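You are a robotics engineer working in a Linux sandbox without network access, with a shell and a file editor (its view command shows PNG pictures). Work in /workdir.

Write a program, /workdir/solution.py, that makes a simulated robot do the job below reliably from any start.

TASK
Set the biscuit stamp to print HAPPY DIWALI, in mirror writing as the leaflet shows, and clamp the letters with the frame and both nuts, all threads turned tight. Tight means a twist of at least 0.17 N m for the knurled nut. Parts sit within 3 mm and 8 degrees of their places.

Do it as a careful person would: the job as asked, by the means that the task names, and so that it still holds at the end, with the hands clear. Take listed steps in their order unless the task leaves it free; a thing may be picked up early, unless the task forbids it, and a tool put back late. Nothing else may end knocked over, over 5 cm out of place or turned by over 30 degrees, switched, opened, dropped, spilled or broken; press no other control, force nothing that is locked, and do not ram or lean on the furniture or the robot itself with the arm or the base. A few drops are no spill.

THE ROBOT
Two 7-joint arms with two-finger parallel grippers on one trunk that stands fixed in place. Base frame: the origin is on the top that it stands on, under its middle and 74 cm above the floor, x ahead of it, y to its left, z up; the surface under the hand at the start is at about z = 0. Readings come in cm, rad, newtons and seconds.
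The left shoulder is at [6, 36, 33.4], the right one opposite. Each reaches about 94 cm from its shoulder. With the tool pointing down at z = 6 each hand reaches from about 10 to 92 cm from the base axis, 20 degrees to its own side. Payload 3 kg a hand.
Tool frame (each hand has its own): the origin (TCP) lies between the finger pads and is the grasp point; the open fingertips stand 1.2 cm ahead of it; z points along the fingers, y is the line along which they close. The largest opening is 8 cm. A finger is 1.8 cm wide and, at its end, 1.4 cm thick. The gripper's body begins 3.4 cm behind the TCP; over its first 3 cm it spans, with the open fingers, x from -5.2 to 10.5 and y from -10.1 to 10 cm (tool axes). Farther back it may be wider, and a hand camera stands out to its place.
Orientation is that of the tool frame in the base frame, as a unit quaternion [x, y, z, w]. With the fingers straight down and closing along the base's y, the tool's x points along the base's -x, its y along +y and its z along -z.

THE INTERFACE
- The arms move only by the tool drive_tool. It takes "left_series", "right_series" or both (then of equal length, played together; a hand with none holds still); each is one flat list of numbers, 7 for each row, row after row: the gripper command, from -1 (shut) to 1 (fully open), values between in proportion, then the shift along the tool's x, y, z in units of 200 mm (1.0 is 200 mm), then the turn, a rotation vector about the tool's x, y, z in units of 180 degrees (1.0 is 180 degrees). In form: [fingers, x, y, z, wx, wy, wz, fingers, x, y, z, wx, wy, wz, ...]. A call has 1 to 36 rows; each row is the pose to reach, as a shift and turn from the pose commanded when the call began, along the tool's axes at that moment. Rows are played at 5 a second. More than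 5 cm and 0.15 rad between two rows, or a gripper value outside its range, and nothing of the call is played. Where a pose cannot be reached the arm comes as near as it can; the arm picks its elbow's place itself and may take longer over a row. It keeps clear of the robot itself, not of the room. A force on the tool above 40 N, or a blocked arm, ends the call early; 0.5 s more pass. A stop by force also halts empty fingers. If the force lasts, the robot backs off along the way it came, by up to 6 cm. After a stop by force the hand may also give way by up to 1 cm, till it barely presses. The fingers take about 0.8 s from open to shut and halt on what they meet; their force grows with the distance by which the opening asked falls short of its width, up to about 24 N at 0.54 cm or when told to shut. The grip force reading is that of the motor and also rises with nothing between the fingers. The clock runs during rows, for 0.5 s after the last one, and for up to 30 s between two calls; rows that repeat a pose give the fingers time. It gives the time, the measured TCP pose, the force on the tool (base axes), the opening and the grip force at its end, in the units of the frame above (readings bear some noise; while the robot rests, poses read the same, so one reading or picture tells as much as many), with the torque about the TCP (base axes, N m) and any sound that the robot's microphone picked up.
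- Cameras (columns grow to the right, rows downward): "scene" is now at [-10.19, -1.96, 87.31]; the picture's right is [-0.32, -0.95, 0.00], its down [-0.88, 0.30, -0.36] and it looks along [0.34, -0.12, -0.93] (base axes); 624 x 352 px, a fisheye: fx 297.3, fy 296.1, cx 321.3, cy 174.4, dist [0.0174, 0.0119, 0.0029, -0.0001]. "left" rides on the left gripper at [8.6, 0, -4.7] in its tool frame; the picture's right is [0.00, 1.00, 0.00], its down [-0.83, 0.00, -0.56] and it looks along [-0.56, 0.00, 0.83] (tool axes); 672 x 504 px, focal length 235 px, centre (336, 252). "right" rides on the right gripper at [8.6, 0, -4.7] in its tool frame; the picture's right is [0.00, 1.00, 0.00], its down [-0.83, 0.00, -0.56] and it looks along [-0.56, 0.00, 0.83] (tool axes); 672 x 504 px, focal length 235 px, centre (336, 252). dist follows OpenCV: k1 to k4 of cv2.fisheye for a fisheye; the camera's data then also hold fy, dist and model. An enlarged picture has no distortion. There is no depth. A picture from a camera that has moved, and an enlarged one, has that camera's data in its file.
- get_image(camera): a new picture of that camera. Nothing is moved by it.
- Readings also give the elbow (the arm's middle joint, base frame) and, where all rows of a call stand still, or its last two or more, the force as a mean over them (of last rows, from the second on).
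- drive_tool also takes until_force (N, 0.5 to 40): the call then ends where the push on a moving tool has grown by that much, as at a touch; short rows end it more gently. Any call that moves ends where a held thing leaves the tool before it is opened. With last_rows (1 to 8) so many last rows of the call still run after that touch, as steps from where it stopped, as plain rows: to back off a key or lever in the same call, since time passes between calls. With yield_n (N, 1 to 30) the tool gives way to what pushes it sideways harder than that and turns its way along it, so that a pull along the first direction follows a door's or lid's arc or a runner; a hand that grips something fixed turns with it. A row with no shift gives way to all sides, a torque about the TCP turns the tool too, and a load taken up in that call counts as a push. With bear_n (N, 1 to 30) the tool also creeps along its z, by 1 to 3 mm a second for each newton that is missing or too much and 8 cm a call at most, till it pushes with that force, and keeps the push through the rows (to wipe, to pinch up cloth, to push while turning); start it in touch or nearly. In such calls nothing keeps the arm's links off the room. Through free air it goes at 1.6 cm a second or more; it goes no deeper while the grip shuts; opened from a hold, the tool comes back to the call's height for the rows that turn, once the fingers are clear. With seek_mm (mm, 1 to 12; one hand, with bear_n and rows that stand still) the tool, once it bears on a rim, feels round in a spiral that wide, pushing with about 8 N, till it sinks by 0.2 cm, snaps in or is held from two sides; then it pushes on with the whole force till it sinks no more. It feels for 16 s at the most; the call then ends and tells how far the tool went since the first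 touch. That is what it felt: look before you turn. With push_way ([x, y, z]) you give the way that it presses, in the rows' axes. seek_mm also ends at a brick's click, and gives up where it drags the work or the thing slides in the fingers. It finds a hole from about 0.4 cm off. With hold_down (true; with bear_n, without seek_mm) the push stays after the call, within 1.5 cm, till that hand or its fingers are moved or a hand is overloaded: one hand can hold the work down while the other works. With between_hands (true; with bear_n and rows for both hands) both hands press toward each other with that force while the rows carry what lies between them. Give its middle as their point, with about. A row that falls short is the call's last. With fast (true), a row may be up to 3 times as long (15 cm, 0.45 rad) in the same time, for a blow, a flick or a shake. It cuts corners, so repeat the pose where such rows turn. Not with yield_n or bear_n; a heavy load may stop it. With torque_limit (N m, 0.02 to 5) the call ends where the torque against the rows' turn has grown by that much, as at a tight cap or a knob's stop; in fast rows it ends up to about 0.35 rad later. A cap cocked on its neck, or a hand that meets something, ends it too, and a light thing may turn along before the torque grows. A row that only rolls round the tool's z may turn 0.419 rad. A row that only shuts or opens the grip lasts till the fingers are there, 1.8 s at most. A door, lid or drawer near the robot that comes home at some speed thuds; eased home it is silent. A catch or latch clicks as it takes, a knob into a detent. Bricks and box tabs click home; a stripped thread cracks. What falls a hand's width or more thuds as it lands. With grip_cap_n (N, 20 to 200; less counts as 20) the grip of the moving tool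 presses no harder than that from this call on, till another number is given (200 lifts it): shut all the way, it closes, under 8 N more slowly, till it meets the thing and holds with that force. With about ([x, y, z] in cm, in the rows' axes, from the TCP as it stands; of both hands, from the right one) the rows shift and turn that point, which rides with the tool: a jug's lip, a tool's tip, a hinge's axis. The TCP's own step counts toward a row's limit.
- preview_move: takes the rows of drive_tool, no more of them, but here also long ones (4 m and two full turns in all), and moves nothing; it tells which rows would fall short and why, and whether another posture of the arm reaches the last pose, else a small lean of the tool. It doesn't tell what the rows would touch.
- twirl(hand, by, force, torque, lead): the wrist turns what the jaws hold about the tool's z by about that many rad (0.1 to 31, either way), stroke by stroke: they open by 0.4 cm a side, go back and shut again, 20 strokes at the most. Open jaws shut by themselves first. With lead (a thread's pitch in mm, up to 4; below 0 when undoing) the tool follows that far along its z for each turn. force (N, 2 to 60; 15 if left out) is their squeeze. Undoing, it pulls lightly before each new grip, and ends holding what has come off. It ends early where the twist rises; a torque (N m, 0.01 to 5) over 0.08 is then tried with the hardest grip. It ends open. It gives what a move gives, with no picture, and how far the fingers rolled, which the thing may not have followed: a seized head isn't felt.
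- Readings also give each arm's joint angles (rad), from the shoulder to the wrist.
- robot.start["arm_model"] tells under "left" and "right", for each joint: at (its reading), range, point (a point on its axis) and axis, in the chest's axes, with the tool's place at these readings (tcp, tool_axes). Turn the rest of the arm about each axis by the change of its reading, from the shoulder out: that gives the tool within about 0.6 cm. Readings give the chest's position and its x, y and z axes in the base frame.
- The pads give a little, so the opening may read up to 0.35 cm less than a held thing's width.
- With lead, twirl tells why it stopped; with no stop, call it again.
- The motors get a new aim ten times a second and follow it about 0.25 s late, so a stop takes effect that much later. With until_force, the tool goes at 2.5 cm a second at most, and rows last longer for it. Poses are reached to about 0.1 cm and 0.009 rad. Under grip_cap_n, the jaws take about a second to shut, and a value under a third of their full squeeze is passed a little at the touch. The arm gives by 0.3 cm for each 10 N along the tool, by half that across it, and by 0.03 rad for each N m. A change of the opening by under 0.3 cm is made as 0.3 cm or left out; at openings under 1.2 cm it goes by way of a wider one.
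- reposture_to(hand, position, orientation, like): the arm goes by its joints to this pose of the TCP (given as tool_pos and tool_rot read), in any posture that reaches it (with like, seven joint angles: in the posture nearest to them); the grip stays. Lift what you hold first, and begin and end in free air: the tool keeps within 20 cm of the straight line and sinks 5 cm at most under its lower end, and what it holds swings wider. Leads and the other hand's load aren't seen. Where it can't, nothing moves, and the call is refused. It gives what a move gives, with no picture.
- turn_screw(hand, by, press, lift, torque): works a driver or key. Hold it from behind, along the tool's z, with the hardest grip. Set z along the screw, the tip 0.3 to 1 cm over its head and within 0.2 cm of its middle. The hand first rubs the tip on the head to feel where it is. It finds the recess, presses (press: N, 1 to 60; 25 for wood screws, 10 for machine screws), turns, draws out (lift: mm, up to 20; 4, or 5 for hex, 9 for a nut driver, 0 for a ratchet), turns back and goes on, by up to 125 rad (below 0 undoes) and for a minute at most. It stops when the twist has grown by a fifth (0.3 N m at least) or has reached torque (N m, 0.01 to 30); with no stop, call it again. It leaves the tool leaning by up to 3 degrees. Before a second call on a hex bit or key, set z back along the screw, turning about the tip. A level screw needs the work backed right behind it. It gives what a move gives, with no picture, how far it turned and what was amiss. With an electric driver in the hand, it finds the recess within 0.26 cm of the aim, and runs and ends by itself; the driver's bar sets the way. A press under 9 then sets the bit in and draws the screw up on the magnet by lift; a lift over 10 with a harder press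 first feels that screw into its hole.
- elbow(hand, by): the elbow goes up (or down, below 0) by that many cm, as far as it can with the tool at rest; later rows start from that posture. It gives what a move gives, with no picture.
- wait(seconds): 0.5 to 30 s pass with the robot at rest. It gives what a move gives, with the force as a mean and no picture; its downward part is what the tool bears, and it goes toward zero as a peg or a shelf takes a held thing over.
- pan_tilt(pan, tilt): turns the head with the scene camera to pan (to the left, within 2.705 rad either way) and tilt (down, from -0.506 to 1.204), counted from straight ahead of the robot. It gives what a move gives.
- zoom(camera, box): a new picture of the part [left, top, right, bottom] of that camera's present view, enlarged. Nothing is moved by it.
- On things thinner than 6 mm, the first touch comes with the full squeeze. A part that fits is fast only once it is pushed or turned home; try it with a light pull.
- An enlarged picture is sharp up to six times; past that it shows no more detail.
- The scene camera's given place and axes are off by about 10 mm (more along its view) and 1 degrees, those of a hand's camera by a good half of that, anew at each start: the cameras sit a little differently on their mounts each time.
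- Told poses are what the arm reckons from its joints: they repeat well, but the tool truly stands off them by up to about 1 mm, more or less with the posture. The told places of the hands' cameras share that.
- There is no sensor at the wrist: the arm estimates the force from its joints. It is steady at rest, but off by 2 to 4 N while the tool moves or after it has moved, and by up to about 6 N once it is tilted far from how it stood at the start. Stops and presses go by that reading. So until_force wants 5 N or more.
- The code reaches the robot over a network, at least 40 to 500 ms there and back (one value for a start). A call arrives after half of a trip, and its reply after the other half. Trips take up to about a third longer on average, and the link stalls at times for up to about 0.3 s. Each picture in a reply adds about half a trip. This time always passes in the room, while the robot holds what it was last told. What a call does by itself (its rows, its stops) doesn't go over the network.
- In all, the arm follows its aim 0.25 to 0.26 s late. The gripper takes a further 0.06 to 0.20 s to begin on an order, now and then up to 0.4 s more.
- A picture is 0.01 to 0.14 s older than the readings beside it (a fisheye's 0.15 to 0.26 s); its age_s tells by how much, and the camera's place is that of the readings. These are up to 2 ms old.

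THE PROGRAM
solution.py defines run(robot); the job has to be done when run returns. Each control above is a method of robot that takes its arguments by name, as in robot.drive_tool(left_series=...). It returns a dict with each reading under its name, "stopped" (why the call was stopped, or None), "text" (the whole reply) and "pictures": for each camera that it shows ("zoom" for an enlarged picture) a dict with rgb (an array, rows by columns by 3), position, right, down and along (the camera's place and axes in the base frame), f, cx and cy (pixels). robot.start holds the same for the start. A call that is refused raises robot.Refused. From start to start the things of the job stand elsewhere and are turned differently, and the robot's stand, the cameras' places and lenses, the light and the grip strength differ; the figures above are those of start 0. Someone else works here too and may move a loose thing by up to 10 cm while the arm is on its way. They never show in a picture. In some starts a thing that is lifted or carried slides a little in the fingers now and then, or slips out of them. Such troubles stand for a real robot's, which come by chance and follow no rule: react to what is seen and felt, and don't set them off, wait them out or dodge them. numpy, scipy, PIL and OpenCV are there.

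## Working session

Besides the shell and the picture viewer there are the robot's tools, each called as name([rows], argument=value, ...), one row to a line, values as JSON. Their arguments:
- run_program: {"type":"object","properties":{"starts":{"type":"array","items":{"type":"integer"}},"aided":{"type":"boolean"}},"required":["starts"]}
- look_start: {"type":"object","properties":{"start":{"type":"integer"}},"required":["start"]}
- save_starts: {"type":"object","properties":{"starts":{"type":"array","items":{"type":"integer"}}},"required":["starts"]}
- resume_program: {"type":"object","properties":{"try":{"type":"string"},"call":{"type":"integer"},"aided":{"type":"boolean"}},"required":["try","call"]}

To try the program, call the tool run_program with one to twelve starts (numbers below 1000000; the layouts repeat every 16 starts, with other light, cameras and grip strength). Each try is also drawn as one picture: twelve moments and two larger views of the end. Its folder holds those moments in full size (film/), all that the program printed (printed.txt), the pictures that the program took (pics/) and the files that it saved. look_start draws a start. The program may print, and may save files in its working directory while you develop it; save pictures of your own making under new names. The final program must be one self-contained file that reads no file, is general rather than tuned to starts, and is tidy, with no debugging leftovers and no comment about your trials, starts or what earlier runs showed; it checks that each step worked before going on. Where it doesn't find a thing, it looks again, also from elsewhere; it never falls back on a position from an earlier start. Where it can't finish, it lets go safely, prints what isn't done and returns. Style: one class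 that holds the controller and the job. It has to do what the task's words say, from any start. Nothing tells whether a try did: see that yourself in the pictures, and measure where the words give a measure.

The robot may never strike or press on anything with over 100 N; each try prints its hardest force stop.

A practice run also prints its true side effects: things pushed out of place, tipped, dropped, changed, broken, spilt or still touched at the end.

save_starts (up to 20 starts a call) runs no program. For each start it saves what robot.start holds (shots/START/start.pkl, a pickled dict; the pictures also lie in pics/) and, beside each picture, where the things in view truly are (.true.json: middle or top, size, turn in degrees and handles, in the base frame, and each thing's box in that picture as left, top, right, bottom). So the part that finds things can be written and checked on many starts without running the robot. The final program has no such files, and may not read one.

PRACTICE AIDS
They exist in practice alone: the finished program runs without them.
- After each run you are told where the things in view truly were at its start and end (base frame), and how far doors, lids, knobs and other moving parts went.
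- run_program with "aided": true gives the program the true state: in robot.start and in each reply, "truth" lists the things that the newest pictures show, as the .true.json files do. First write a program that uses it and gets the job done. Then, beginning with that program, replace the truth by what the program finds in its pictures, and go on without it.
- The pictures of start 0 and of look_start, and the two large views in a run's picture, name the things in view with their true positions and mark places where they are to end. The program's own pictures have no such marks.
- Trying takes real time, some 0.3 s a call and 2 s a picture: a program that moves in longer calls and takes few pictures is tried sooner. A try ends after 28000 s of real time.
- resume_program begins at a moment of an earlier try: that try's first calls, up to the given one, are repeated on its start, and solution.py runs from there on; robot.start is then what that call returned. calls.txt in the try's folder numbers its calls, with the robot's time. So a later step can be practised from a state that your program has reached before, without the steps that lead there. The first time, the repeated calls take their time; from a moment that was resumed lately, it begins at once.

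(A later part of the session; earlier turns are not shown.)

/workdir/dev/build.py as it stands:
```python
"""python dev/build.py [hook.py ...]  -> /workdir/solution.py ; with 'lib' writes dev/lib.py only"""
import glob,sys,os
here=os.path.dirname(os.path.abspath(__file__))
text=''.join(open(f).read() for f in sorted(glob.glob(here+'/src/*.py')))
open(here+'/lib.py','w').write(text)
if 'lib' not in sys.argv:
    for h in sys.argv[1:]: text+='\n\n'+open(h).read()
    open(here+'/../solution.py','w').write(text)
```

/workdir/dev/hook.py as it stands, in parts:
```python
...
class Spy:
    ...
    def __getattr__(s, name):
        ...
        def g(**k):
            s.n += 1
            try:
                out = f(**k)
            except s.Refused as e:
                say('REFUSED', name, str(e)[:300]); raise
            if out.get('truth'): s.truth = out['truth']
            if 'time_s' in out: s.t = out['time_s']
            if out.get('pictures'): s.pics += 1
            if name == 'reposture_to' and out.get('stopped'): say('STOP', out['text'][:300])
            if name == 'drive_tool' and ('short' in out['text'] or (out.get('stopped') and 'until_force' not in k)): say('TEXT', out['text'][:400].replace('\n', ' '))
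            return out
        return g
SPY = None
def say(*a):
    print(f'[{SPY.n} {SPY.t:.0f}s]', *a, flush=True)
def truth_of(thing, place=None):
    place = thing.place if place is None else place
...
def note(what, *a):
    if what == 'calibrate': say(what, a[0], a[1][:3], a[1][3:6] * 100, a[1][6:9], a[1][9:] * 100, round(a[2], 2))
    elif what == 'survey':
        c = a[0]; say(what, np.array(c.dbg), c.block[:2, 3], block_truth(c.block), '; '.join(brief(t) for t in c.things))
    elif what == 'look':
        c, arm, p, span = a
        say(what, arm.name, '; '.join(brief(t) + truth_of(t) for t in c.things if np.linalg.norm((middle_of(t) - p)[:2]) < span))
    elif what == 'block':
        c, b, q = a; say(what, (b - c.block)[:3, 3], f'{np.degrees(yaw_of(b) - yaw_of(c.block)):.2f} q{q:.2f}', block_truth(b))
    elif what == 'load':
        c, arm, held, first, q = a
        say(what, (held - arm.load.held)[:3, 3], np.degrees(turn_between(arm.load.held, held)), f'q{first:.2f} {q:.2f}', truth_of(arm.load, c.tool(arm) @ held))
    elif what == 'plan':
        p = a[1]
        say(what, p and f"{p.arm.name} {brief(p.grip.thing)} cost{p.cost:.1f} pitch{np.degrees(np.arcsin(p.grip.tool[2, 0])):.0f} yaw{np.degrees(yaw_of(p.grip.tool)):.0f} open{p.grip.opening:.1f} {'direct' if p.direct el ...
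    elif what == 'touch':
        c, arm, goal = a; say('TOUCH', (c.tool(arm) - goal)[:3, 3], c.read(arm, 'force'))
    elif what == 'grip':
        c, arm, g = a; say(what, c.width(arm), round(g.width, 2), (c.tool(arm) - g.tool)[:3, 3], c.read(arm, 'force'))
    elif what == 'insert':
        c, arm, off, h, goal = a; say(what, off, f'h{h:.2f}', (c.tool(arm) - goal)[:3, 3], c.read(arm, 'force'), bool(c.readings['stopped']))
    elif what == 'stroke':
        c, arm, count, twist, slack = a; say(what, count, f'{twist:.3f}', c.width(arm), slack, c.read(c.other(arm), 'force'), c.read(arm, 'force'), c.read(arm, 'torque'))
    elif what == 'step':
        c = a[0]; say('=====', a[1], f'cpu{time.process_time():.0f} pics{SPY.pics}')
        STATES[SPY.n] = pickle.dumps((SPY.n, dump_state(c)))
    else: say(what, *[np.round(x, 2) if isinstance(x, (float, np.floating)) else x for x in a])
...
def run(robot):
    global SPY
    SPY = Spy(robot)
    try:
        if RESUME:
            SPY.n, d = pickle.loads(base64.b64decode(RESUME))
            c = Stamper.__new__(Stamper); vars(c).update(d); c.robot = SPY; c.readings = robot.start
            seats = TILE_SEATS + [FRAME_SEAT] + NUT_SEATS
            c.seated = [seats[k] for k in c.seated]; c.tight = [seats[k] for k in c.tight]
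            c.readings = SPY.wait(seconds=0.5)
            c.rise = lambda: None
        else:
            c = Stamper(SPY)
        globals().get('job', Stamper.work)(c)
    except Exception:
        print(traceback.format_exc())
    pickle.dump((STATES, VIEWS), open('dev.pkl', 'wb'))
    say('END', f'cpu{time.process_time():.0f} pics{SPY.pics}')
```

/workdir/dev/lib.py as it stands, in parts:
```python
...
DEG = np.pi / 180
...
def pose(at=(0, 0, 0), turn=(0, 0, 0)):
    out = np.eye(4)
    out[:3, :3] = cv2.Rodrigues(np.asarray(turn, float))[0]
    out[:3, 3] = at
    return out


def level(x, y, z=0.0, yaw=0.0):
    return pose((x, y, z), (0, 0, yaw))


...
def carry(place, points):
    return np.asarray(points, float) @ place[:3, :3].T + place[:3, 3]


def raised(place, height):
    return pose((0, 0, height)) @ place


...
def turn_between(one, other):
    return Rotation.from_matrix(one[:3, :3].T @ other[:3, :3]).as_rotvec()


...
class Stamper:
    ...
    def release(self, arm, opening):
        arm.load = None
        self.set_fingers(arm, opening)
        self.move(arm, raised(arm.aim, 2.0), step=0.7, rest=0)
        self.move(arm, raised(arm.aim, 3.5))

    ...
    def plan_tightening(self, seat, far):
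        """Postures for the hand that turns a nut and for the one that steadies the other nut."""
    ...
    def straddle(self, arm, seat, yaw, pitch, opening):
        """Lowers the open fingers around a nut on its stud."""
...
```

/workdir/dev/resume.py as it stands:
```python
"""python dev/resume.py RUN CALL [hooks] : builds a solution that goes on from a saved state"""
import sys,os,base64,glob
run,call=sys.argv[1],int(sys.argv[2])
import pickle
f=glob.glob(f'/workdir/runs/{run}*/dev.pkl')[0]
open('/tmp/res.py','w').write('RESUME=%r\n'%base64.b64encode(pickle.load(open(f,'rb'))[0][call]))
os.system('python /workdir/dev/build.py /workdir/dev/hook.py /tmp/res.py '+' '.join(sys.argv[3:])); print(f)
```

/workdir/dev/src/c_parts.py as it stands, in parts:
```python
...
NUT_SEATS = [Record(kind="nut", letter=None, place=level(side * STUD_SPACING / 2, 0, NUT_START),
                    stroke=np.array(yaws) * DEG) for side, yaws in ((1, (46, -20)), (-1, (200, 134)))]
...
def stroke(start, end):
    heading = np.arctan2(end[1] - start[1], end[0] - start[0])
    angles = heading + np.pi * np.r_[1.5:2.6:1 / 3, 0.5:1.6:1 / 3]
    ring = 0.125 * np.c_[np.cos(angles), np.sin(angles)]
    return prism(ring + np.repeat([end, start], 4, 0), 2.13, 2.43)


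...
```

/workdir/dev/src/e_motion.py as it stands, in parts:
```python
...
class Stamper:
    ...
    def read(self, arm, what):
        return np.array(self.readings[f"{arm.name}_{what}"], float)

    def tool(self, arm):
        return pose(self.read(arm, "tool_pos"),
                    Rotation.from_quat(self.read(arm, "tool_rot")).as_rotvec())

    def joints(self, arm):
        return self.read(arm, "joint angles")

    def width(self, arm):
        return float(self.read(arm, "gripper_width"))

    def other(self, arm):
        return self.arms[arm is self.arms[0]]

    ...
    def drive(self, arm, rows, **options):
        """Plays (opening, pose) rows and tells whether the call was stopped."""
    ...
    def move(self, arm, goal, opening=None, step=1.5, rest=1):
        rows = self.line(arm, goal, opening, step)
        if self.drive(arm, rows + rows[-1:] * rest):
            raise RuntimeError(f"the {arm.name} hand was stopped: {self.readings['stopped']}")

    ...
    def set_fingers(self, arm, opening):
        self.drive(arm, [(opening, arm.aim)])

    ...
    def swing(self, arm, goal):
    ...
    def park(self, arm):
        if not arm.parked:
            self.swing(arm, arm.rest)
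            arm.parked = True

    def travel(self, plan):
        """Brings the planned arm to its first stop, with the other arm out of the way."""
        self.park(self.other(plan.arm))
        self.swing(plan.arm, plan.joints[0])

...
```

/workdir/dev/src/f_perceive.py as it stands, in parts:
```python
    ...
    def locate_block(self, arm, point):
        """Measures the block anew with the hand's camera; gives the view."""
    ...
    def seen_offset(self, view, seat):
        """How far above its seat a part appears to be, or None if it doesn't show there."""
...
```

```bash
cd /workdir; grep -n 'placing the L' runs/019_start0/printed.txt | head -1; grep -A14 -m1 'placing the L' runs/019_start0/printed.txt | cut -c1-260; echo; grep -h 'insert\|stop \|While' runs/019_start{0,1,5,8}/printed.txt | cut -c1-130 | grep -v 'no free' | awk '/stop /{ if ($4>0.45) print; next} {print}' | head -90
```

```text
151:[292 377s] ===== placing the L tile cpu12 pics67
[292 377s] ===== placing the L tile cpu12 pics67
[292 377s] plan left L[ 24.97 -37.86   1.22]-34 q0.87 cost3.2 pitch0 yaw-34 open2.9 direct 
While placing the L tile: no free way for the left arm.
[292 377s] ===== sorting things out cpu12 pics67
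[304 383s] survey [0.33 0.84 0.61 0.96] [38.07 -2.  ] err[-0.03  0.  ]-0.2 I[48.3   7.83  1.22]29 q0.96; E[43.5  29.28  1.62]-90 q0.88; L[ 24.98 -37.86   1.22]-34 q0.88; T[ 35.95 -25.87   1.62]-92 q0.85; nut[ 44.15 -29.13   0.92]0 q0.99; nut[ 35.   -29.99   0.
[307 391s] block [-0.02 -0.    0.06] -0.04 q0.98 err[-0.05  0.  ]-0.2
[307 391s] seen H tile [-0.04  0.03 -0.08] 0.9
[307 391s] seen A tile [-0.01  0.02 -0.12] 0.72
[307 391s] seen P tile [ 0.    0.04 -0.02] 0.76
[307 391s] seen P tile [ 0.02  0.05 -0.06] 0.72
[307 391s] seen Y tile [-0.02  0.   -0.05] 0.73
[307 391s] seen D tile [ 0.03  0.05 -0.31] 0.93
[307 391s] seen I tile [-0.02  0.01 -0.18] 0.81
[307 391s] seen W tile [-0.05  0.08 -0.33] 0.9
[307 391s] seen A tile [-0.06 -0.02 -0.02] 0.67

[67 77s] stop 0.75 [-2.9  5.   4. ] stopped in row 6 (right hand): the force on the tool changed
[68 79s] insert (0, 0) h0.12 [-0.04  0.02  0.12] [-3.  5.  5.] True
[88 106s] insert (0, 0) h-0.01 [ 0.02  0.08 -0.01] [-0.6  3.3  2.2] True
[108 132s] insert (0, 0) h0.03 [0.03 0.03 0.03] [-2.7  2.5  2.2] True
[132 166s] insert (0, 0) h0.06 [ 0.02 -0.02  0.06] [-1.9  3.1  2.4] True
[152 193s] insert (0, 0) h1.25 [-0.02  0.06  1.25] [-1.7  1.2  1.2] True
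[156 198s] insert (0.09, 0) h1.27 [ 0.   -0.02  1.27] [-0.7  1.6  1.6] True
[160 202s] insert (-0.09, 0) h1.25 [ 0.05 -0.08  1.25] [-0.5  1.5  1.5] True
[167 209s] insert (0, 0.08) h1.25 [ 0.04 -0.01  1.25] [-0.9  1.7  1.4] True
[171 214s] insert (0, -0.08) h1.24 [-0.02  0.05  1.24] [-0.3  0.8  2.9] True
[175 218s] insert (0.18, 0) h1.26 [-0.03 -0.03  1.26] [-0.9 -0.2  0.2] True
[180 224s] stop 0.82 [-0.5  2.4  1.9] stopped in row 5 (left hand): the force on the tool changed 
[181 225s] stop 0.82 [-0.7  2.2  2.1] stopped in row 4 (left hand): the force on the tool changed 
[181 225s] insert (-0.18, 0) h0.56 [ 0.07 -0.01  0.56] [-0.7  2.2  2.1] True
[188 232s] insert (0.1, 0.1) h1.28 [-0.02 -0.02  1.28] [-1.5  2.1  0.3] True
[193 238s] stop 0.83 [-0.4 -0.7  2. ] stopped in row 5 (left hand): the force on the tool changed 
[194 239s] stop 0.83 [-0.7 -1.5  2.3] stopped in row 3 (left hand): the force on the tool changed 
[194 239s] insert (-0.1, 0.1) h0.56 [-0.02  0.03  0.55] [-0.7 -1.5  2.3] True
[198 244s] stop 0.77 [-1.6  1.9  2.9] stopped in row 6 (left hand): the force on the tool changed 
[199 246s] stop 0.66 [-2.5  2.2  2.2] stopped in row 5 (left hand): the force on the tool changed 
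[200 247s] stop 0.61 [-1.7  2.2  2.8] stopped in row 4 (left hand): the force on the tool changed 
[200 247s] insert (-0.1, -0.1) h0.32 [-0.01 -0.03  0.32] [-1.7  2.2  2.8] True
[204 252s] stop 0.6 [-0.7  1.6  1.1] stopped in row 8 (left hand): the force on the tool changed 
[205 254s] stop 0.56 [0.5 1.9 0.7] stopped in row 4 (left hand): the force on the tool changed 
[205 254s] insert (0.1, -0.1) h0.28 [-0.02 -0.03  0.28] [0.5 1.9 0.7] True
[226 287s] insert (0, 0) h0.03 [-0.    0.03  0.03] [-1.3  2.7  2.6] True
[248 317s] insert (0, 0) h0.05 [ 0.08 -0.05  0.05] [-0.4  1.3  2.4] True
[268 345s] insert (0, 0) h-0.06 [ 0.03  0.01 -0.06] [-2.3  2.7  5.9] False
[288 373s] insert (0, 0) h0.01 [-0.02  0.    0.01] [-0.9  1.7  1.5] True
While placing the L tile: the right arm can't get there.
While sorting things out: the right hand fell short of its aim.
While placing the L tile: the right arm can't get there.
While sorting things out: the right hand fell short of its aim.
While placing the L tile: the right arm can't get there.
While sorting things out: the right hand fell short of its aim.
While placing the L tile: the right arm can't get there.
While sorting things out: the right hand fell short of its aim.
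While placing the L tile: the right arm can't get there.
While taking the hands away: the right hand fell short of its aim.
While taking the hands away: the right hand fell short of its aim.
While taking the hands away: the right hand fell short of its aim.
[67 87s] insert (0, 0) h-0.01 [-0.02 -0.01 -0.01] [0.1 1.  0.2] True
[87 118s] insert (0, 0) h0.00 [0.05 0.03 0.  ] [-0.2  0.3  0.1] True
While placing the P tile: the P tile slipped out of the right hand.
[131 182s] insert (0, 0) h-0.02 [ 0.02 -0.02 -0.02] [-0.5 -0.4  4.6] False
[152 217s] insert (0, 0) h-0.02 [ 0.04  0.09 -0.02] [0.3 0.4 1.2] True
[173 250s] insert (0, 0) h1.21 [-0.05  0.03  1.21] [-0.3 -0.4 -2.7] True
[177 255s] insert (0.09, 0) h1.25 [ 0.02 -0.01  1.25] [ 0.1  1.7 -1. ] True
[182 263s] insert (-0.09, 0) h-0.04 [-0.03 -0.05 -0.04] [-0.6  1.6 -0.4] True
[203 296s] insert (0, 0) h-0.02 [-0.02 -0.04 -0.02] [-0.1  0.3  1.4] True
[224 329s] insert (0, 0) h-0.04 [-0.   -0.04 -0.04] [ 1.5  1.6 -0.8] True
[245 363s] stop 0.77 [-1.5  0.8 -0.4] stopped in row 5 (left hand): the force on the tool changed 
[246 365s] insert (0, 0) h0.02 [ 0.02 -0.02  0.02] [-0.6  0.2 -0.7] True
[268 402s] insert (0, 0) h-0.07 [ 0.04 -0.02 -0.07] [1.2 0.8 1.6] False
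[288 434s] insert (0, 0) h-0.00 [-0.    0.02 -0.  ] [ 0.4  0.1 -0.1] True
[303 459s] stop 0.5 [-1.1 -1.   0. ] stopped in row 13 (left hand): the force on the tool changed
[304 460s] stop 0.5 [-0.8 -1.   0.1] stopped in row 3 (left hand): the force on the tool changed 
[321 485s] insert (0, 0) h-0.05 [-0.02 -0.03 -0.05] [-0.5 -0.1  0.8] True
[67 75s] insert (0, 0) h-0.04 [-0.01 -0.04 -0.04] [-0.1  1.4 -0.1] True
[87 101s] insert (0, 0) h-0.08 [ 0.07  0.03 -0.08] [0.8 0.3 4.9] False
[108 132s] insert (0, 0) h-0.03 [ 0.02 -0.02 -0.03] [-0.6 -0.3  0.1] True
[129 161s] insert (0, 0) h-0.05 [-0.04 -0.   -0.05] [ 1.2 -0.5  0.9] True
[150 191s] insert (0, 0) h-0.04 [-0.02 -0.04 -0.04] [ 1.5 -1.2  1.7] True
[171 218s] insert (0, 0) h0.02 [ 0.03 -0.03  0.02] [1.5 0.6 1.3] True
[192 246s] insert (0, 0) h-0.02 [-0.03  0.   -0.02] [ 1.7 -0.3 -1.6] True
[212 271s] insert (0, 0) h-0.03 [ 0.01 -0.01 -0.03] [ 1.4 -0.2 -0.2] True
[232 296s] insert (0, 0) h-0.04 [ 0.05  0.   -0.04] [0.1 0.8 0.1] True
[254 329s] insert (0, 0) h-0.02 [ 0.01  0.07 -0.02] [-0.4 -0.9  3. ] False
[274 357s] insert (0, 0) h-0.03 [-0.04  0.06 -0.03] [ 1.7  1.  -1.3] True
[67 91s] insert (0, 0) h-0.01 [ 0.03 -0.01 -0.01] [0.6 0.  0.8] True
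[87 121s] insert (0, 0) h0.01 [0.   0.02 0.01] [-0.6 -1.   1.9] True
[107 154s] insert (0, 0) h-0.02 [-0.   -0.04 -0.02] [-2.   0.4  1.8] True
[127 184s] insert (0, 0) h-0.01 [-0.02  0.06 -0.01] [-2.4  0.8  1.8] True
[148 218s] insert (0, 0) h1.31 [ 0.05 -0.07  1.31] [-0.7 -0.4  2.6] True
[152 222s] insert (0.09, 0) h1.29 [-0.03  0.01  1.29] [-2.2  0.5  1.9] True
[157 230s] insert (-0.09, 0) h-0.01 [ 0.01  0.   -0.01] [-0.2  0.8  1.8] True
[179 266s] insert (0, 0) h-0.01 [ 0.01 -0.03 -0.01] [-2.   0.   0.6] True
[200 302s] insert (0, 0) h0.00 [0.03 0.01 0.  ] [0.8 0.6 1.5] True
While placing the I tile: the I tile doesn't show in its place.
[237 354s] insert (0, 0) h-0.01 [ 0.01 -0.01 -0.01] [-1.5 -1.4  2.6] True
[258 386s] insert (0, 0) h0.01 [ 0.01 -0.    0.01] [-0.2 -0.1  0. ] True
[278 419s] stop 1.0 [-0.1 -0.9  1.3] stopped in row 4 (right hand): the force on the tool changed
[279 421s] stop 1.0 [-1.4 -0.9  1.3] stopped in row 3 (right hand): the force on the tool changed
[279 421s] insert (0, 0) h0.68 [0.04 0.05 0.68] [-1.4 -0.9  1.3] True
[283 426s] stop 0.96 [-1.4  0.4  1.2] stopped in row 4 (right hand): the force on the tool changed
[284 427s] stop 0.96 [-0.8  0.1 -2.1] stopped in row 4 (right hand): the force on the tool changed
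[284 427s] insert (0.09, 0) h0.67 [ 0.08 -0.03  0.67] [-0.8  0.1 -2.1] True
[288 432s] stop 0.98 [-0.4  0.6  0.4] stopped in row 4 (right hand): the force on the tool changed
[289 434s] stop 0.98 [ 0.2 -0.2 -0.9] stopped in row 3 (right hand): the force on the tool changed
[289 434s] insert (-0.09, 0) h0.69 [-0.02  0.01  0.69] [ 0.2 -0.2 -0.9] True
```

```bash
cd /workdir; grep -A200 -m1 'checking the stamp' runs/019_start8/printed.txt | cut -c1-170 | grep -v 'seen . tile' | head -125
```

```text
[348 521s] ===== checking the stamp cpu16 pics84
[351 526s] block [ 0.01  0.04 -0.03] -0.06 q1.00 err[-0.07 -0.14]0.2
[351 526s] ===== placing the frame cpu16 pics85
[351 526s] plan right frame[ 36.08 -44.05   1.27]11 tilt8 q0.94 cost2.0 pitch8 yaw101 open4.1 direct 
[355 534s] tray [ 0.   -0.22] 0.79
[355 534s] look right frame[ 36.08 -44.12   1.17]11 tilt8 q0.90 err[ 0.08  0.08 -0.23]0
[355 534s] plan right frame[ 36.08 -44.12   1.17]11 tilt8 q0.90 cost0.6 pitch8 yaw102 open4.1 direct at hand
[359 541s] grip 3.17 3.1 [-0.04  0.02 -0.05] [-1.   3.1  1.5]
[363 548s] load [-0.11  0.03  0.62] [-1.37 -0.05  0.11] q0.29 0.93  err[ 0.03  0.04 -0.01]0
[364 548s] block [0.09 0.15 0.06] 0.16 q0.98 err[0.02 0.01]0.4
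[367 556s] stop 0.3 [ 0.4  1.8 -2. ] stopped in row 18 (right hand): the force on the tool change
[367 556s] insert (0, 0) h0.02 [ 0.03 -0.02  0.02] [ 0.4  1.8 -2. ] True
[371 561s] block [ 0.   -0.02 -0.03] 0.02 q1.00 err[ 0.02 -0.01]0.4
[371 561s] seen frame [0.03 0.04 0.01] 0.64
[371 561s] ===== placing the nut cpu17 pics89
[371 561s] plan left nut[ 25.96 -12.89   0.52]2 q0.95 cost1.2 pitch-0 yaw107 open3.5 direct 
[375 569s] tray [-0.1  -0.07] 0.53
[375 569s] look left nut[ 25.91 -13.11   0.52]2 q0.97 err[-0.09 -0.11  0.02]
[375 569s] plan left nut[ 25.91 -13.11   0.52]2 q0.97 cost-0.2 pitch0 yaw92 open3.5 direct at hand
[379 576s] grip 2.42 2.5 [-0.06 -0.07  0.03] [-0.7 -0.4  1. ]
[383 582s] load [ 0.08 -0.08 -0.09] [0.16 0.37 0.05] q0.80 0.80  err[-0.07 -0.06  0.03]
[384 582s] block [-0.09 -0.12 -0.  ] -0.20 q0.89 err[-0.07 -0.13]0.2
[388 589s] stop 0.38 [-2.   1.4  1.6] stopped in row 6 (left hand): the force on the tool changed 
[388 589s] insert (0, 0) h0.05 [-0.03 -0.03  0.05] [-2.   1.4  1.6] True
[393 596s] block [ 0.02 -0.02 -0.01] 0.09 q1.00 err[-0.05 -0.06]0.3
[393 596s] seen nut [ 0.01 -0.01  0.02] 0.84
[393 596s] ===== placing the nut cpu18 pics93
[393 596s] plan right nut[ 43.42 -37.08   0.92]-3 q0.87 cost1.5 pitch0 yaw87 open3.5 direct 
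[397 604s] tray [0.01 0.19] 0.88
[397 604s] look right nut[ 43.32 -37.13   0.92]-2 q0.97 err[ 0.02 -0.03  0.02]
[397 604s] plan right nut[ 43.32 -37.13   0.92]-2 q0.97 cost0.2 pitch0 yaw88 open3.5 direct at hand
[401 611s] grip 2.35 2.5 [-0.02  0.    0.07] [-1.1  0.4  1.3]
[405 620s] load [ 0.09 -0.02 -0.  ] [-0.27 -0.64 -0.01] q0.95 0.95  err[ 0.01 -0.06  0.13]
[406 620s] block [0.07 0.2  0.02] 0.24 q0.88 err[0.02 0.14]0.6
[410 626s] stop 0.58 [-3.2  1.7  1.5] stopped in row 6 (right hand): the force on the tool changed
[411 628s] stop 0.58 [-3.5  1.5  1. ] stopped in row 4 (right hand): the force on the tool changed
[411 628s] insert (0, 0) h0.27 [ 0.01 -0.    0.27] [-3.5  1.5  1. ] True
[415 633s] stop 0.54 [-0.9  2.2 -0.2] stopped in row 6 (right hand): the force on the tool changed
[416 635s] stop 0.53 [-0.1  0.5  0.3] stopped in row 4 (right hand): the force on the tool changed
[416 635s] insert (0.09, 0) h0.27 [0.01 0.03 0.27] [-0.1  0.5  0.3] True
[420 639s] stop 0.85 [-1.1 -0.6 -1. ] stopped in row 2 (right hand): the force on the tool changed
[421 641s] stop 0.79 [ 0.  -2.3 -2. ] stopped in row 4 (right hand): the force on the tool changed
[421 641s] insert (-0.09, 0) h0.48 [-0.02  0.04  0.48] [ 0.  -2.3 -2. ] True
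[424 643s] load [0.19 0.01 0.05] [-0.09 -3.25 -0.05] q0.87 0.87  err[ 0.02 -0.11  0.16]
[425 643s] block [-0.03 -0.09 -0.  ] 0.10 q0.85 err[-0.01  0.05]-0.3
[429 650s] stop 0.76 [-0.9  0.7 -2.3] stopped in row 5 (right hand): the force on the tool changed
[430 651s] stop 0.52 [-1.5  1.3 -0.1] stopped in row 5 (right hand): the force on the tool changed
[431 653s] stop 0.52 [-1.3  1.3 -0.1] stopped in row 3 (right hand): the force on the tool changed
[431 653s] insert (0, 0.08) h0.14 [ 0.03 -0.04  0.14] [-1.3  1.3 -0.1] True
[436 661s] block [ 0.03  0.07 -0.  ] -0.54 q0.99 err[0.01 0.02]0.1
[436 661s] seen nut [0.   0.01 0.01] 0.83
[436 661s] ===== tightening a nut cpu19 pics99
[439 666s] block [ 0.04  0.02 -0.01] 0.01 q1.00 err[0.05 0.03]0.1
[439 666s] seen nut [-0.01 -0.   -0.01] 0.71
[444 675s] block [-0.12 -0.24  0.  ] -0.03 q0.97 err[-0.07 -0.2 ]0.1
[444 675s] seen nut [-0.01  0.01 -0.02] 0.55
[447 682s] stroke 0 0.030 2.4 [ 0.8  0.3 -1.5] [ 1.   0.2 -1.7] [-0.9  1.3  0.9] [-0.23 -0.05 -0.04]
[449 686s] stroke 1 0.016 2.42 [ 0.7  0.4 -1.7] [ 0.8  0.3 -1.7] [-0.7  0.3  1.7] [-0.05 -0.13 -0.03]
[451 690s] stroke 2 0.044 2.45 [ 0.9  0.2 -1.8] [ 0.6  0.3 -1.7] [-0.7  2.  -0.7] [-0.22 -0.01 -0.08]
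[453 695s] stroke 3 0.029 2.42 [ 0.7  0.3 -1.7] [ 0.9  0.3 -1.6] [-0.9 -0.3  2.2] [ 0.05 -0.27 -0.01]
[455 699s] stroke 4 0.000 2.38 [ 0.7  0.4 -1.6] [ 0.7  0.4 -1.7] [-1.5 -2.3  2.3] [ 0.14 -0.26 -0.21]
[457 703s] stroke 5 0.017 2.4 [ 0.8  0.2 -1.7] [ 0.7  0.4 -1.5] [-3.2  0.   1.1] [-0.17 -0.19 -0.01]
[459 708s] stroke 6 0.016 2.42 [ 0.9  0.3 -1.6] [ 0.8  0.4 -1.7] [-0.7 -0.9  1.3] [ 0.05 -0.15 -0.07]
[461 712s] stroke 7 0.029 2.42 [ 0.8  0.4 -1.6] [ 0.6  0.4 -1.6] [-0.5  0.1  1.7] [-0.03 -0.03 -0.01]
[463 716s] stroke 8 0.014 2.4 [ 0.8  0.5 -1.7] [ 0.7  0.5 -1.8] [-0.6  1.   0.7] [-0.18 -0.11 -0.02]
[465 720s] stroke 9 0.013 2.38 [ 1.   0.4 -1.8] [ 0.9  0.3 -1.7] [-1.4  0.4  1.6] [-0.22 -0.22  0.08]
[467 725s] stroke 10 0.016 2.4 [ 0.7  0.5 -1.6] [ 0.8  0.4 -1.7] [ 0.7 -0.6  0.9] [ 0.19  0.12 -0.12]
[469 729s] stroke 11 0.016 2.42 [ 0.8  0.4 -1.7] [ 0.9  0.3 -1.6] [ 0.6 -0.1  0.1] [0.13 0.08 0.  ]
[471 733s] stroke 12 0.026 2.42 [ 0.7  0.2 -1.7] [ 0.9  0.4 -1.7] [0.8 1.1 1.4] [-0.12  0.02 -0.11]
[473 738s] stroke 13 0.014 2.4 [ 0.8  0.3 -1.8] [ 0.7  0.3 -1.7] [ 0.5 -0.9  2.3] [-0.05  0.02  0.01]
[475 742s] stroke 14 0.001 2.38 [ 0.8  0.3 -1.6] [ 0.8  0.2 -1.6] [0.2 0.8 1.7] [-0.12 -0.07 -0.08]
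[477 746s] stroke 15 0.000 2.4 [ 0.7  0.4 -1.5] [ 0.7  0.4 -1.6] [-2.  -0.2  1.9] [-0.07 -0.16 -0.09]
[479 751s] stroke 16 0.011 2.42 [ 0.7  0.4 -1.6] [ 0.6  0.2 -1.8] [-0.1 -0.8  1.3] [ 0.01  0.01 -0.02]
[481 756s] stroke 17 0.013 2.42 [ 0.8  0.4 -1.6] [ 0.7  0.3 -1.5] [ 1.9 -0.6  0.8] [ 0.01  0.14 -0.09]
[483 760s] stroke 18 0.016 2.4 [ 0.7  0.4 -1.5] [ 0.8  0.3 -1.6] [-0.7 -1.2  2.1] [ 0.17 -0.15 -0.12]
[485 765s] stroke 19 0.000 2.38 [ 0.7  0.2 -1.7] [ 0.7  0.2 -1.4] [-1.5  0.7  2.7] [ 0.   -0.08  0.01]
[487 770s] stroke 20 0.014 2.4 [ 0.7  0.2 -1.6] [ 0.6  0.2 -1.6] [-1.7 -1.4  0.1] [ 0.28 -0.09  0.07]
[489 774s] stroke 21 0.013 2.42 [ 0.6  0.2 -1.6] [ 0.7  0.3 -1.6] [-0.6  0.6  2.2] [-0.13 -0.17  0.03]
[491 779s] stroke 22 0.001 2.42 [ 0.7  0.3 -1.6] [ 0.7  0.2 -1.5] [-1.6  0.1  1.2] [-0.12 -0.24  0.05]
[493 783s] stroke 23 0.001 2.4 [ 0.7  0.2 -1.6] [ 0.7  0.3 -1.6] [-3.  -1.9  3.4] [ 0.19 -0.4  -0.14]
[495 787s] stroke 24 0.001 2.38 [ 0.6  0.3 -1.7] [ 0.6  0.4 -1.7] [-1.3  0.   0.1] [-0.12 -0.25 -0.04]
[497 791s] stroke 25 0.016 2.4 [ 0.6  0.3 -1.8] [ 0.7  0.2 -1.7] [-1.  -0.4  1.5] [-0.07 -0.08 -0.1 ]
[499 796s] stroke 26 0.004 2.42 [ 0.6  0.5 -1.8] [ 0.6  0.2 -1.7] [-2.1  1.   1.3] [-0.17 -0.16 -0.09]
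[501 800s] stroke 27 0.000 2.4 [ 0.6  0.3 -1.8] [ 0.6  0.3 -1.8] [-0.7 -1.8  1.4] [ 0.26 -0.08 -0.14]
[503 804s] stroke 28 0.001 2.38 [ 0.6  0.2 -1.9] [ 0.6  0.3 -1.6] [0.1 0.6 1.6] [ 0.02 -0.3  -0.06]
[505 808s] stroke 29 0.001 2.38 [ 0.7  0.2 -1.8] [ 0.7  0.3 -1.6] [-0.7 -0.2  1.5] [ 0.04 -0.17  0.02]
[507 813s] stroke 30 0.013 2.4 [ 0.6  0.3 -1.7] [ 0.7  0.4 -1.8] [-1.  -0.3  2.7] [ 0.07 -0.27  0.05]
[509 817s] stroke 31 0.040 2.38 [ 0.7  0.4 -1.8] [ 0.4  0.2 -1.8] [-3.1  0.2  0. ] [ 0.02 -0.37  0.02]
[511 821s] stroke 32 0.159 2.42 [ 0.5  0.3 -1.9] [-0.6  0.4 -1.8] [ 1.3 -1.5  2. ] [ 0.12 -0.04  0.06]
[513 825s] stroke 33 0.027 2.42 [ 0.   0.6 -1.9] [-0.2  0.5 -1.7] [ 1.5 -1.   0.4] [-0.13 -0.11 -0.04]
[515 829s] stroke 34 0.063 2.42 [ 0.1  0.5 -1.9] [-0.3  0.9 -1.7] [-0.8 -2.6  1.7] [ 0.32 -0.19  0.02]
[517 834s] stroke 35 0.164 2.42 [-0.1  0.6 -2. ] [-1.1  2.  -2.4] [ 0.7 -0.8  3.2] [ 0.03 -0.05  0.11]
[519 838s] stroke 36 0.057 2.42 [-0.3  1.9 -3.1] [ 0.1  1.9 -2.9] [-0.3 -2.2  1.9] [-0.08 -0.19 -0.04]
[521 842s] stroke 37 0.116 2.42 [ 0.4  1.7 -3. ] [-0.4  1.8 -3.1] [ 0.1 -0.2  0.4] [ 0.02 -0.15 -0.06]
[523 847s] stroke 38 0.046 2.42 [ 0.   1.7 -3. ] [-0.3  1.9 -3. ] [-0.1 -2.3  3.2] [ 0.19 -0.14 -0.06]
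[525 851s] stroke 39 0.041 2.42 [ 0.1  1.9 -3.1] [-0.2  1.8 -2.9] [ 0.2 -0.7  1.7] [-0.1   0.04 -0.16]
[527 855s] stroke 40 0.103 2.42 [ 0.4  1.7 -3.1] [-0.3  1.9 -2.6] [ 1.  -1.7  1.8] [ 0.06 -0.02 -0.06]
[529 859s] stroke 41 0.175 2.42 [ 0.2  1.8 -3.2] [-1.   2.  -2.7] [1.1 1.8 1.4] [-0.41 -0.15  0.18]
[531 864s] stroke 42 0.057 2.42 [ 0.   1.8 -2.8] [-0.4  1.8 -2.9] [ 1.8 -1.6  1.8] [ 0.01 -0.26  0.12]
[533 868s] stroke 43 0.027 2.42 [-0.2  1.7 -2.6] [ 0.   1.8 -2.8] [ 0.6 -2.4  0.7] [ 0.01 -0.13  0.01]
[535 872s] stroke 44 0.113 2.42 [ 0.4  1.7 -3.1] [-0.4  1.6 -3. ] [-0.1  0.3  2.1] [0.03 0.02 0.04]
[540 878s] block [-0.07 -0.25  0.  ] -0.79 q0.96 err[-0.04 -0.15]0.3
[540 878s] seen nut [-0.02 -0.01 -0.6 ] 0.67
While tightening a nut: the nut didn't come down tight.
[543 882s] ===== sorting things out cpu20 pics102
[558 894s] survey [0.34 0.8  0.81 0.67] [38.65 -3.08] err[0.05 0.02]0.5 T[ 36.04 -30.95   1.62]-92 q0.82; E[44.23 23.7   1.62]-89 q0.79
[561 904s] block [-0.01  0.03  0.  ] -0.03 q0.97 err[0.04 0.05]0.5
[561 904s] seen frame [ 0.02 -0.02 -0.01] 0.59
[561 904s] seen nut [ 0.01 -0.    0.03] 0.71
[561 904s] seen nut [-0.01 -0.   -0.59] 0.8
[564 909s] block [-0.03  0.01  0.02] -0.01 q0.95 err[0.01 0.07]0.5
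[564 909s] ===== tightening a nut cpu23 pics113
[567 917s] block [ 0.04  0.06 -0.03] -0.01 q0.99 err[0.05 0.13]0.5
[567 917s] seen nut [-0.   -0.01  0.01] 0.72
[572 925s] block [-0.1  -0.25 -0.01] -0.13 q0.97 err[-0.05 -0.12]0.3
[572 925s] seen nut [-0.02 -0.   -0.59] 0.6
[575 932s] stroke 0 0.175 2.42 [-1.2  1.4 -1.4] [-2.4  1.6 -1.2] [-2.3 -0.6  1.5] [ 0.02 -0.32 -0.03]
[577 937s] stroke 1 0.021 2.42 [-2.   1.4 -1.4] [-2.1  1.8 -1.3] [-1.5 -0.8  3.4] [-0.31 -0.38  0.15]
[579 941s] stroke 2 0.061 2.42 [-1.7  1.5 -1.7] [-2.1  1.7 -1.1] [-3.3  0.5  0.8] [ 0.03 -0.35  0.04]
[581 946s] stroke 3 0.009 2.42 [-2.2  1.3 -1.1] [-2.1  1.6 -1.4] [-0.7  2.   0.6] [-0.27 -0.41 -0.01]
[583 950s] stroke 4 0.091 2.42 [-1.7  1.7 -1.3] [-2.3  2.  -1.1] [-0.1 -2.2  0.9] [ 0.05 -0.16  0.04]
[585 954s] stroke 5 0.075 2.42 [-1.9  1.6 -1.7] [-2.4  1.8 -1.2] [-0.7  0.1  3.8] [-0.14 -0.23  0.06]
[587 958s] stroke 6 0.061 2.42 [-2.   1.6 -1.5] [-2.4  1.8 -1.3] [ 0.8 -1.   3.6] [ 0.05  0.01 -0.04]
[589 962s] stroke 7 0.009 2.42 [-1.8  1.6 -1.3] [-1.7  1.9 -1.3] [-2.1 -0.5  2.6] [-0.1  -0.32  0.04]
[591 966s] stroke 8 0.119 2.42 [-1.5  1.8 -1.2] [-2.3  2.1 -0.9] [ 0.  -0.6  2.1] [ 0.09 -0.09 -0.07]
```

```bash
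cd /workdir; python - <<'E'
s=open('dev/hook.py').read()
s=s.replace('''def say(*a):
    print(f'[{SPY.n} {SPY.t:.0f}s]', *a, flush=True)
''','''import builtins
LOG = open('log.txt', 'w')
def say(*a):
    builtins.print(f'[{SPY.n} {SPY.t:.0f}s]', *a, file=LOG, flush=True)
def print(*a):
    say('!!', *a); builtins.print(*a)
''').replace("say('TEXT', out['text'][:400].replace('\\n', ' '))","say('TEXT', ' '.join(l for l in out['text'].split('\\n') if not l.startswith(('left_', 'right_', 'chest', 'head', 'time_s', 'truth')))[:400])")
s=s.replace("'until_force' not in k","'until_force' not in k and 'torque_limit' not in k")
s=s.replace("""        c, arm, count, twist, slack = a; say(what, count, f'{twist:.3f}', c.width(arm), slack, c.read(c.other(arm), 'force'), c.read(arm, 'force'), c.read(arm, 'torque'))""",
"""        c, arm, count, start = a; say(what, count, c.width(arm), f'{np.degrees(turn_between(start, c.tool(arm))[2]):.0f}', (c.tool(arm) - start)[:3, 3], c.read(c.other(arm), 'force'), c.read(arm, 'torque')[2], (c.readings['stopped'] or '')[:110])""")
open('dev/hook.py','w').write(s)
E
cat > /tmp/job2.py <<'E'
def job(self):
    for seat in NUT_SEATS[::-1]:
        far = NUT_SEATS[seat is NUT_SEATS[0]]
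        plan = self.plan_tightening(seat, far)
        arm, holder = plan.turn.arm, plan.hold.arm
        self.travel(plan.hold)
        self.straddle(holder, far, np.arctan2(0, far.place[0, 3]), -20 * DEG, 2.9)
        self.swing(arm, plan.turn.joints[0])
        self.straddle(arm, seat, seat.stroke[0], 0.0, 3.05)
        rows = 5 if seat is NUT_SEATS[1] else 9
        sweep = [arm.aim @ level(0, 0, 0, angle) for angle in np.linspace(0, np.ptp(seat.stroke), rows)]
        for count, limit in enumerate([0.2] * 38 + [0.25, 0.25, 0.3, 0.3, 0.35, 0.35, 0.4, 0.4, 0.5, 0.5]):
            self.set_fingers(arm, 0.0)
            self.drive(arm, [(0.0, tool) for tool in sweep[1:]], torque_limit=limit)
            note('stroke', self, arm, (count, limit), sweep[0])
            back = int(turn_between(sweep[0], arm.aim)[2] / np.ptp(seat.stroke) * (rows - 1) - 0.01)
            self.drive(arm, [(3.05, tool) for tool in [arm.aim] + sweep[max(back, 0)::-1]])
        self.release(arm, 3.05)
        self.seen_offset(self.locate_block(arm, carry(self.block, seat.place[:3, 3])), seat)
        self.release(holder, 3.3)
        note('step', self, 'parted')
        for a in self.arms: self.move(a, raised(a.aim, 8))
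        for a in (holder, arm): self.move(a, pose((0, 10 * np.sign(a.shoulder[1]), 5)) @ a.aim)
        for a in self.arms: self.park(a)
E
python dev/resume.py 019_start8 436 /tmp/job2.py; python -c "import solution"; rm -f log.txt; grep -A12 -m2 'placing the L' runs/019_start0/printed.txt | grep -v seen | tail -14 | cut -c1-200; grep -m1 -o 'right_tool_pos.*' runs/019_start0/printed.txt; grep -B1 -A12 "L tile cpu1[3-4]" runs/019_start0/printed.txt | head -20 | cut -c1-160;  grep -B9 -A3 "I tile doesn't" runs/019_start8/printed.txt | cut -c1-200
```

```text
/workdir/runs/019_start8/dev.pkl
[292 377s] ===== placing the L tile cpu12 pics67
[292 377s] plan left L[ 24.97 -37.86   1.22]-34 q0.87 cost3.2 pitch0 yaw-34 open2.9 direct 
While placing the L tile: no free way for the left arm.
[292 377s] ===== sorting things out cpu12 pics67
[304 383s] survey [0.33 0.84 0.61 0.96] [38.07 -2.  ] err[-0.03  0.  ]-0.2 I[48.3   7.83  1.22]29 q0.96; E[43.5  29.28  1.62]-90 q0.88; L[ 24.98 -37.86   1.22]-34 q0.88; T[ 35.95 -25.87   1.62]-92 q0.
[307 391s] block [-0.02 -0.    0.06] -0.04 q0.98 err[-0.05  0.  ]-0.2
right_tool_pos: [24.94, -37.93, 9.66] right_tool_rot: [0.958, -0.287, 0.001, -0.001] rig
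[187 279s] look right I[21.07  2.48  1.22]172 q0.87 err[0.07 0.08 0.02]0
[187 279s] plan right I[21.07  2.48  1.22]172 q0.87 cost-0.7 pitch-0 yaw172 open2.9 direct at hand
[191 285s] grip 1.85 1.9 [ 0.02 -0.01 -0.02] [-0.8  1.4  2. ]
[195 293s] load [0.   0.03 0.02] [-0.   -1.7   0.14] q0.76 0.76  err[ 0.03  0.09 -0.03]0
[196 293s] block [0.05 0.17 0.  ] 0.20 q0.96 err[-0.01  0.07]0.5
[200 302s] stop 0.3 [0.8 0.6 1.5] stopped in row 10 (right hand): the force on the tool change
[200 302s] insert (0, 0) h0.00 [0.03 0.01 0.  ] [0.8 0.6 1.5] True
[204 306s] block [ 0.   -0.01 -0.01] 0.04 q0.87 err[-0.01  0.06]0.5
[204 306s] seen I tile [-0.01  0.   -0.05] 0.5
While placing the I tile: the I tile doesn't show in its place.
[204 306s] ===== sorting things out cpu10 pics54
[216 312s] survey [0.34 0.8  0.8  0.94] [38.68 -2.88] err[-0.02  0.02]0.5 I[48.4  -9.53  1.23]83 q0.95; L[ 41.74 -23.09   1.62]75 q0.86; A[30.7  16.44  1.62]-100 q0.84; T[ 36.03 -30.94   1.62]-92 q0.8
[219 322s] block [0.   0.04 0.03] -0.00 q1.00 err[-0.01  0.05]0.5
```

resume_program(try="019_start8", call=436, aided=true)

```text
start 8: the program ran to its end; ended at 668 s after 4 calls; force stops 0; side effects: none; picture: runs/020_start8/film.png
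truly, at the start (base frame, cm): stamp block middle [38.7, -3.0, 1.9], turned -96.0 degrees; letter h tile middle [38.2, 23.6, 1.6], turned -88.0 degrees; letter a tile middle [30.8, 16.5, 1.6], turned -100.0 degrees; letter p tile middle [27.1, -3.8, 1.2], turned 163.0 degrees; letter p tile middle [22.8, 11.5, 1.2], turned -5.0 degrees; letter d tile middle [57.7, 23.1, 1.2], turned -61.0 degrees; letter i tile middle [48.4, -9.5, 1.2], turned 83.0 degrees; letter w tile middle [30.7, -29.1, 1.6], turned -34.0 degrees; letter a tile middle [38.4, 18.4, 1.6], turned -88.0 degrees; letter l tile middle [41.7, -23.1, 1.6], turned 77.0 degrees; letter i tile middle [21.0, 2.4, 1.2], turned -8.0 degrees; teal frame middle [36.0, -44.2, 1.4], turned -169.0 degrees; knurled nut middle [43.3, -37.1, 0.9], turned -52.0 degrees; knurled nut middle [26.0, -13.0, 0.5], turned 92.0 degrees; letter e tile middle [44.4, 23.8, 1.6], turned -88.0 degrees; stamp leaflet middle [62.3, -5.1, 13.3], turned -89.0 degrees
truly, at the end (base frame, cm): stamp block middle [38.7, -2.8, 1.9], turned -96.0 degrees; letter h tile middle [40.5, -6.6, 3.0], turned -96.0 degrees; letter a tile middle [36.6, -1.7, 3.0], turned -95.0 degrees; letter p tile middle [40.9, -3.0, 3.0], turned -96.0 degrees; letter p tile middle [41.1, -1.3, 3.0], turned -96.0 degrees; letter y tile middle [41.3, 0.4, 3.0], turned -96.0 degrees; letter d tile middle [36.1, -7.0, 3.0], turned -96.0 degrees; letter i tile middle [37.0, 1.8, 3.0], turned 84.0 degrees; letter w tile middle [36.5, -3.5, 3.0], turned -96.0 degrees; letter a tile middle [40.7, -4.8, 3.0], turned -96.0 degrees; letter l tile middle [36.8, 0.0, 3.0], turned -96.0 degrees; letter i tile middle [36.2, -5.3, 3.0], turned 83.0 degrees; teal frame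 middle [38.7, -2.9, 3.1], turned -96.0 degrees; knurled nut middle [39.4, 4.3, 3.9], turned 84.0 degrees; knurled nut middle [38.0, -10.0, 3.9], turned 64.0 degrees; frame tray middle [38.8, -28.8, 0.8], turned -90.0 degrees
Traceback (most recent call last):
  File "solution.py", line 1799, in run
    globals().get('job', Stamper.work)(c)
    ~~~~~~~~~~~~~~~~~~~~~~~~~~~~~~~~~~^^^
  File "solution.py", line 1815, in job
    self.straddle(holder, far, np.arctan2(0, far.place[0, 3]), -20 * DEG, 2.9)
    ~~~~~~~~~~~~~^^^^^^^^^^^^^^^^^^^^^^^^^^^^^^^^^^^^^^^^^^^^^^^^^^^^^^^^^^^^^
  File "solution.py", line 1584, in straddle
    view = self.locate_block(arm, carry(self.block, seat.place[:3, 3] * (0.8, 1, 1)))
  File "solution.py", line 1269, in locate_block
    view = self.hand_view(arm, point, 9)
  File "solution.py", line 1779, in hand_view
    VIEWS[SPY.n] = pickle.dumps((SPY.pics, dump_state(c), arm.name, point, span, SPY.truth))
                   ~~~~~~~~~~~~^^^^^^^^^^^^^^^^^^^^^^^^^^^^^^^^^^^^^^^^^^^^^^^^^^^^^^^^^^^^^
AttributeError: Can't get local object 'run.<locals>.<lambda>'
```

```bash
cd /workdir; sed -i 's/            c.rise = lambda: None/            Stamper.rise = lambda s: None/' dev/hook.py; python dev/resume.py 019_start8 436 /tmp/job2.py
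```

```text
/workdir/runs/019_start8/dev.pkl
```

resume_program(try="019_start8", call=436, aided=true)

```text
start 8: the program ran to its end; ended at 1273 s after 326 calls; force stops 0; side effects: none; picture: runs/021_start8/film.png
truly, at the start (base frame, cm): stamp block middle [38.7, -3.0, 1.9], turned -96.0 degrees; letter h tile middle [38.2, 23.6, 1.6], turned -88.0 degrees; letter a tile middle [30.8, 16.5, 1.6], turned -100.0 degrees; letter p tile middle [27.1, -3.8, 1.2], turned 163.0 degrees; letter p tile middle [22.8, 11.5, 1.2], turned -5.0 degrees; letter d tile middle [57.7, 23.1, 1.2], turned -61.0 degrees; letter i tile middle [48.4, -9.5, 1.2], turned 83.0 degrees; letter w tile middle [30.7, -29.1, 1.6], turned -34.0 degrees; letter a tile middle [38.4, 18.4, 1.6], turned -88.0 degrees; letter l tile middle [41.7, -23.1, 1.6], turned 77.0 degrees; letter i tile middle [21.0, 2.4, 1.2], turned -8.0 degrees; teal frame middle [36.0, -44.2, 1.4], turned -169.0 degrees; knurled nut middle [43.3, -37.1, 0.9], turned -52.0 degrees; knurled nut middle [26.0, -13.0, 0.5], turned 92.0 degrees; letter e tile middle [44.4, 23.8, 1.6], turned -88.0 degrees; stamp leaflet middle [62.3, -5.1, 13.3], turned -89.0 degrees
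truly, at the end (base frame, cm): stamp block middle [36.5, -1.7, 1.9], turned -113.0 degrees; letter h tile middle [37.2, -5.8, 3.0], turned -113.0 degrees; letter p tile middle [38.5, -2.5, 3.0], turned -113.0 degrees; letter p tile middle [39.2, -0.9, 3.0], turned -113.0 degrees; letter y tile middle [39.9, 0.7, 3.0], turned -113.0 degrees; letter d tile middle [32.8, -4.9, 3.0], turned -113.0 degrees; letter i tile middle [36.2, 3.2, 3.0], turned 67.0 degrees; letter w tile middle [34.1, -1.6, 3.0], turned -113.0 degrees; letter a tile middle [37.9, -4.1, 3.0], turned -113.0 degrees; letter i tile middle [33.5, -3.3, 3.0], turned 67.0 degrees; teal frame middle [36.6, -1.7, 3.1], turned -113.0 degrees; knurled nut middle [39.3, 5.0, 3.3], turned 111.0 degrees; knurled nut middle [33.7, -8.3, 3.3], turned 95.0 degrees; letter tray middle [38.4, 18.4, 0.7], turned -88.0 degrees; letter e tile middle [44.4, 23.8, 1.6], turned -88.0 degrees; frame tray middle [38.8, -28.8, 0.8], turned -90.0 degrees
Traceback (most recent call last):
  File "solution.py", line 1799, in run
    globals().get('job', Stamper.work)(c)
    ~~~~~~~~~~~~~~~~~~~~~~~~~~~~~~~~~~^^^
  File "solution.py", line 1827, in job
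    self.seen_offset(self.locate_block(arm, carry(self.block, seat.place[:3, 3])), seat)
                     ~~~~~~~~~~~~~~~~~^^^^^^^^^^^^^^^^^^^^^^^^^^^^^^^^^^^^^^^^^^^
  File "solution.py", line 1281, in locate_block
    raise RuntimeError("the block isn't where it was")
RuntimeError: the block isn't where it was
```

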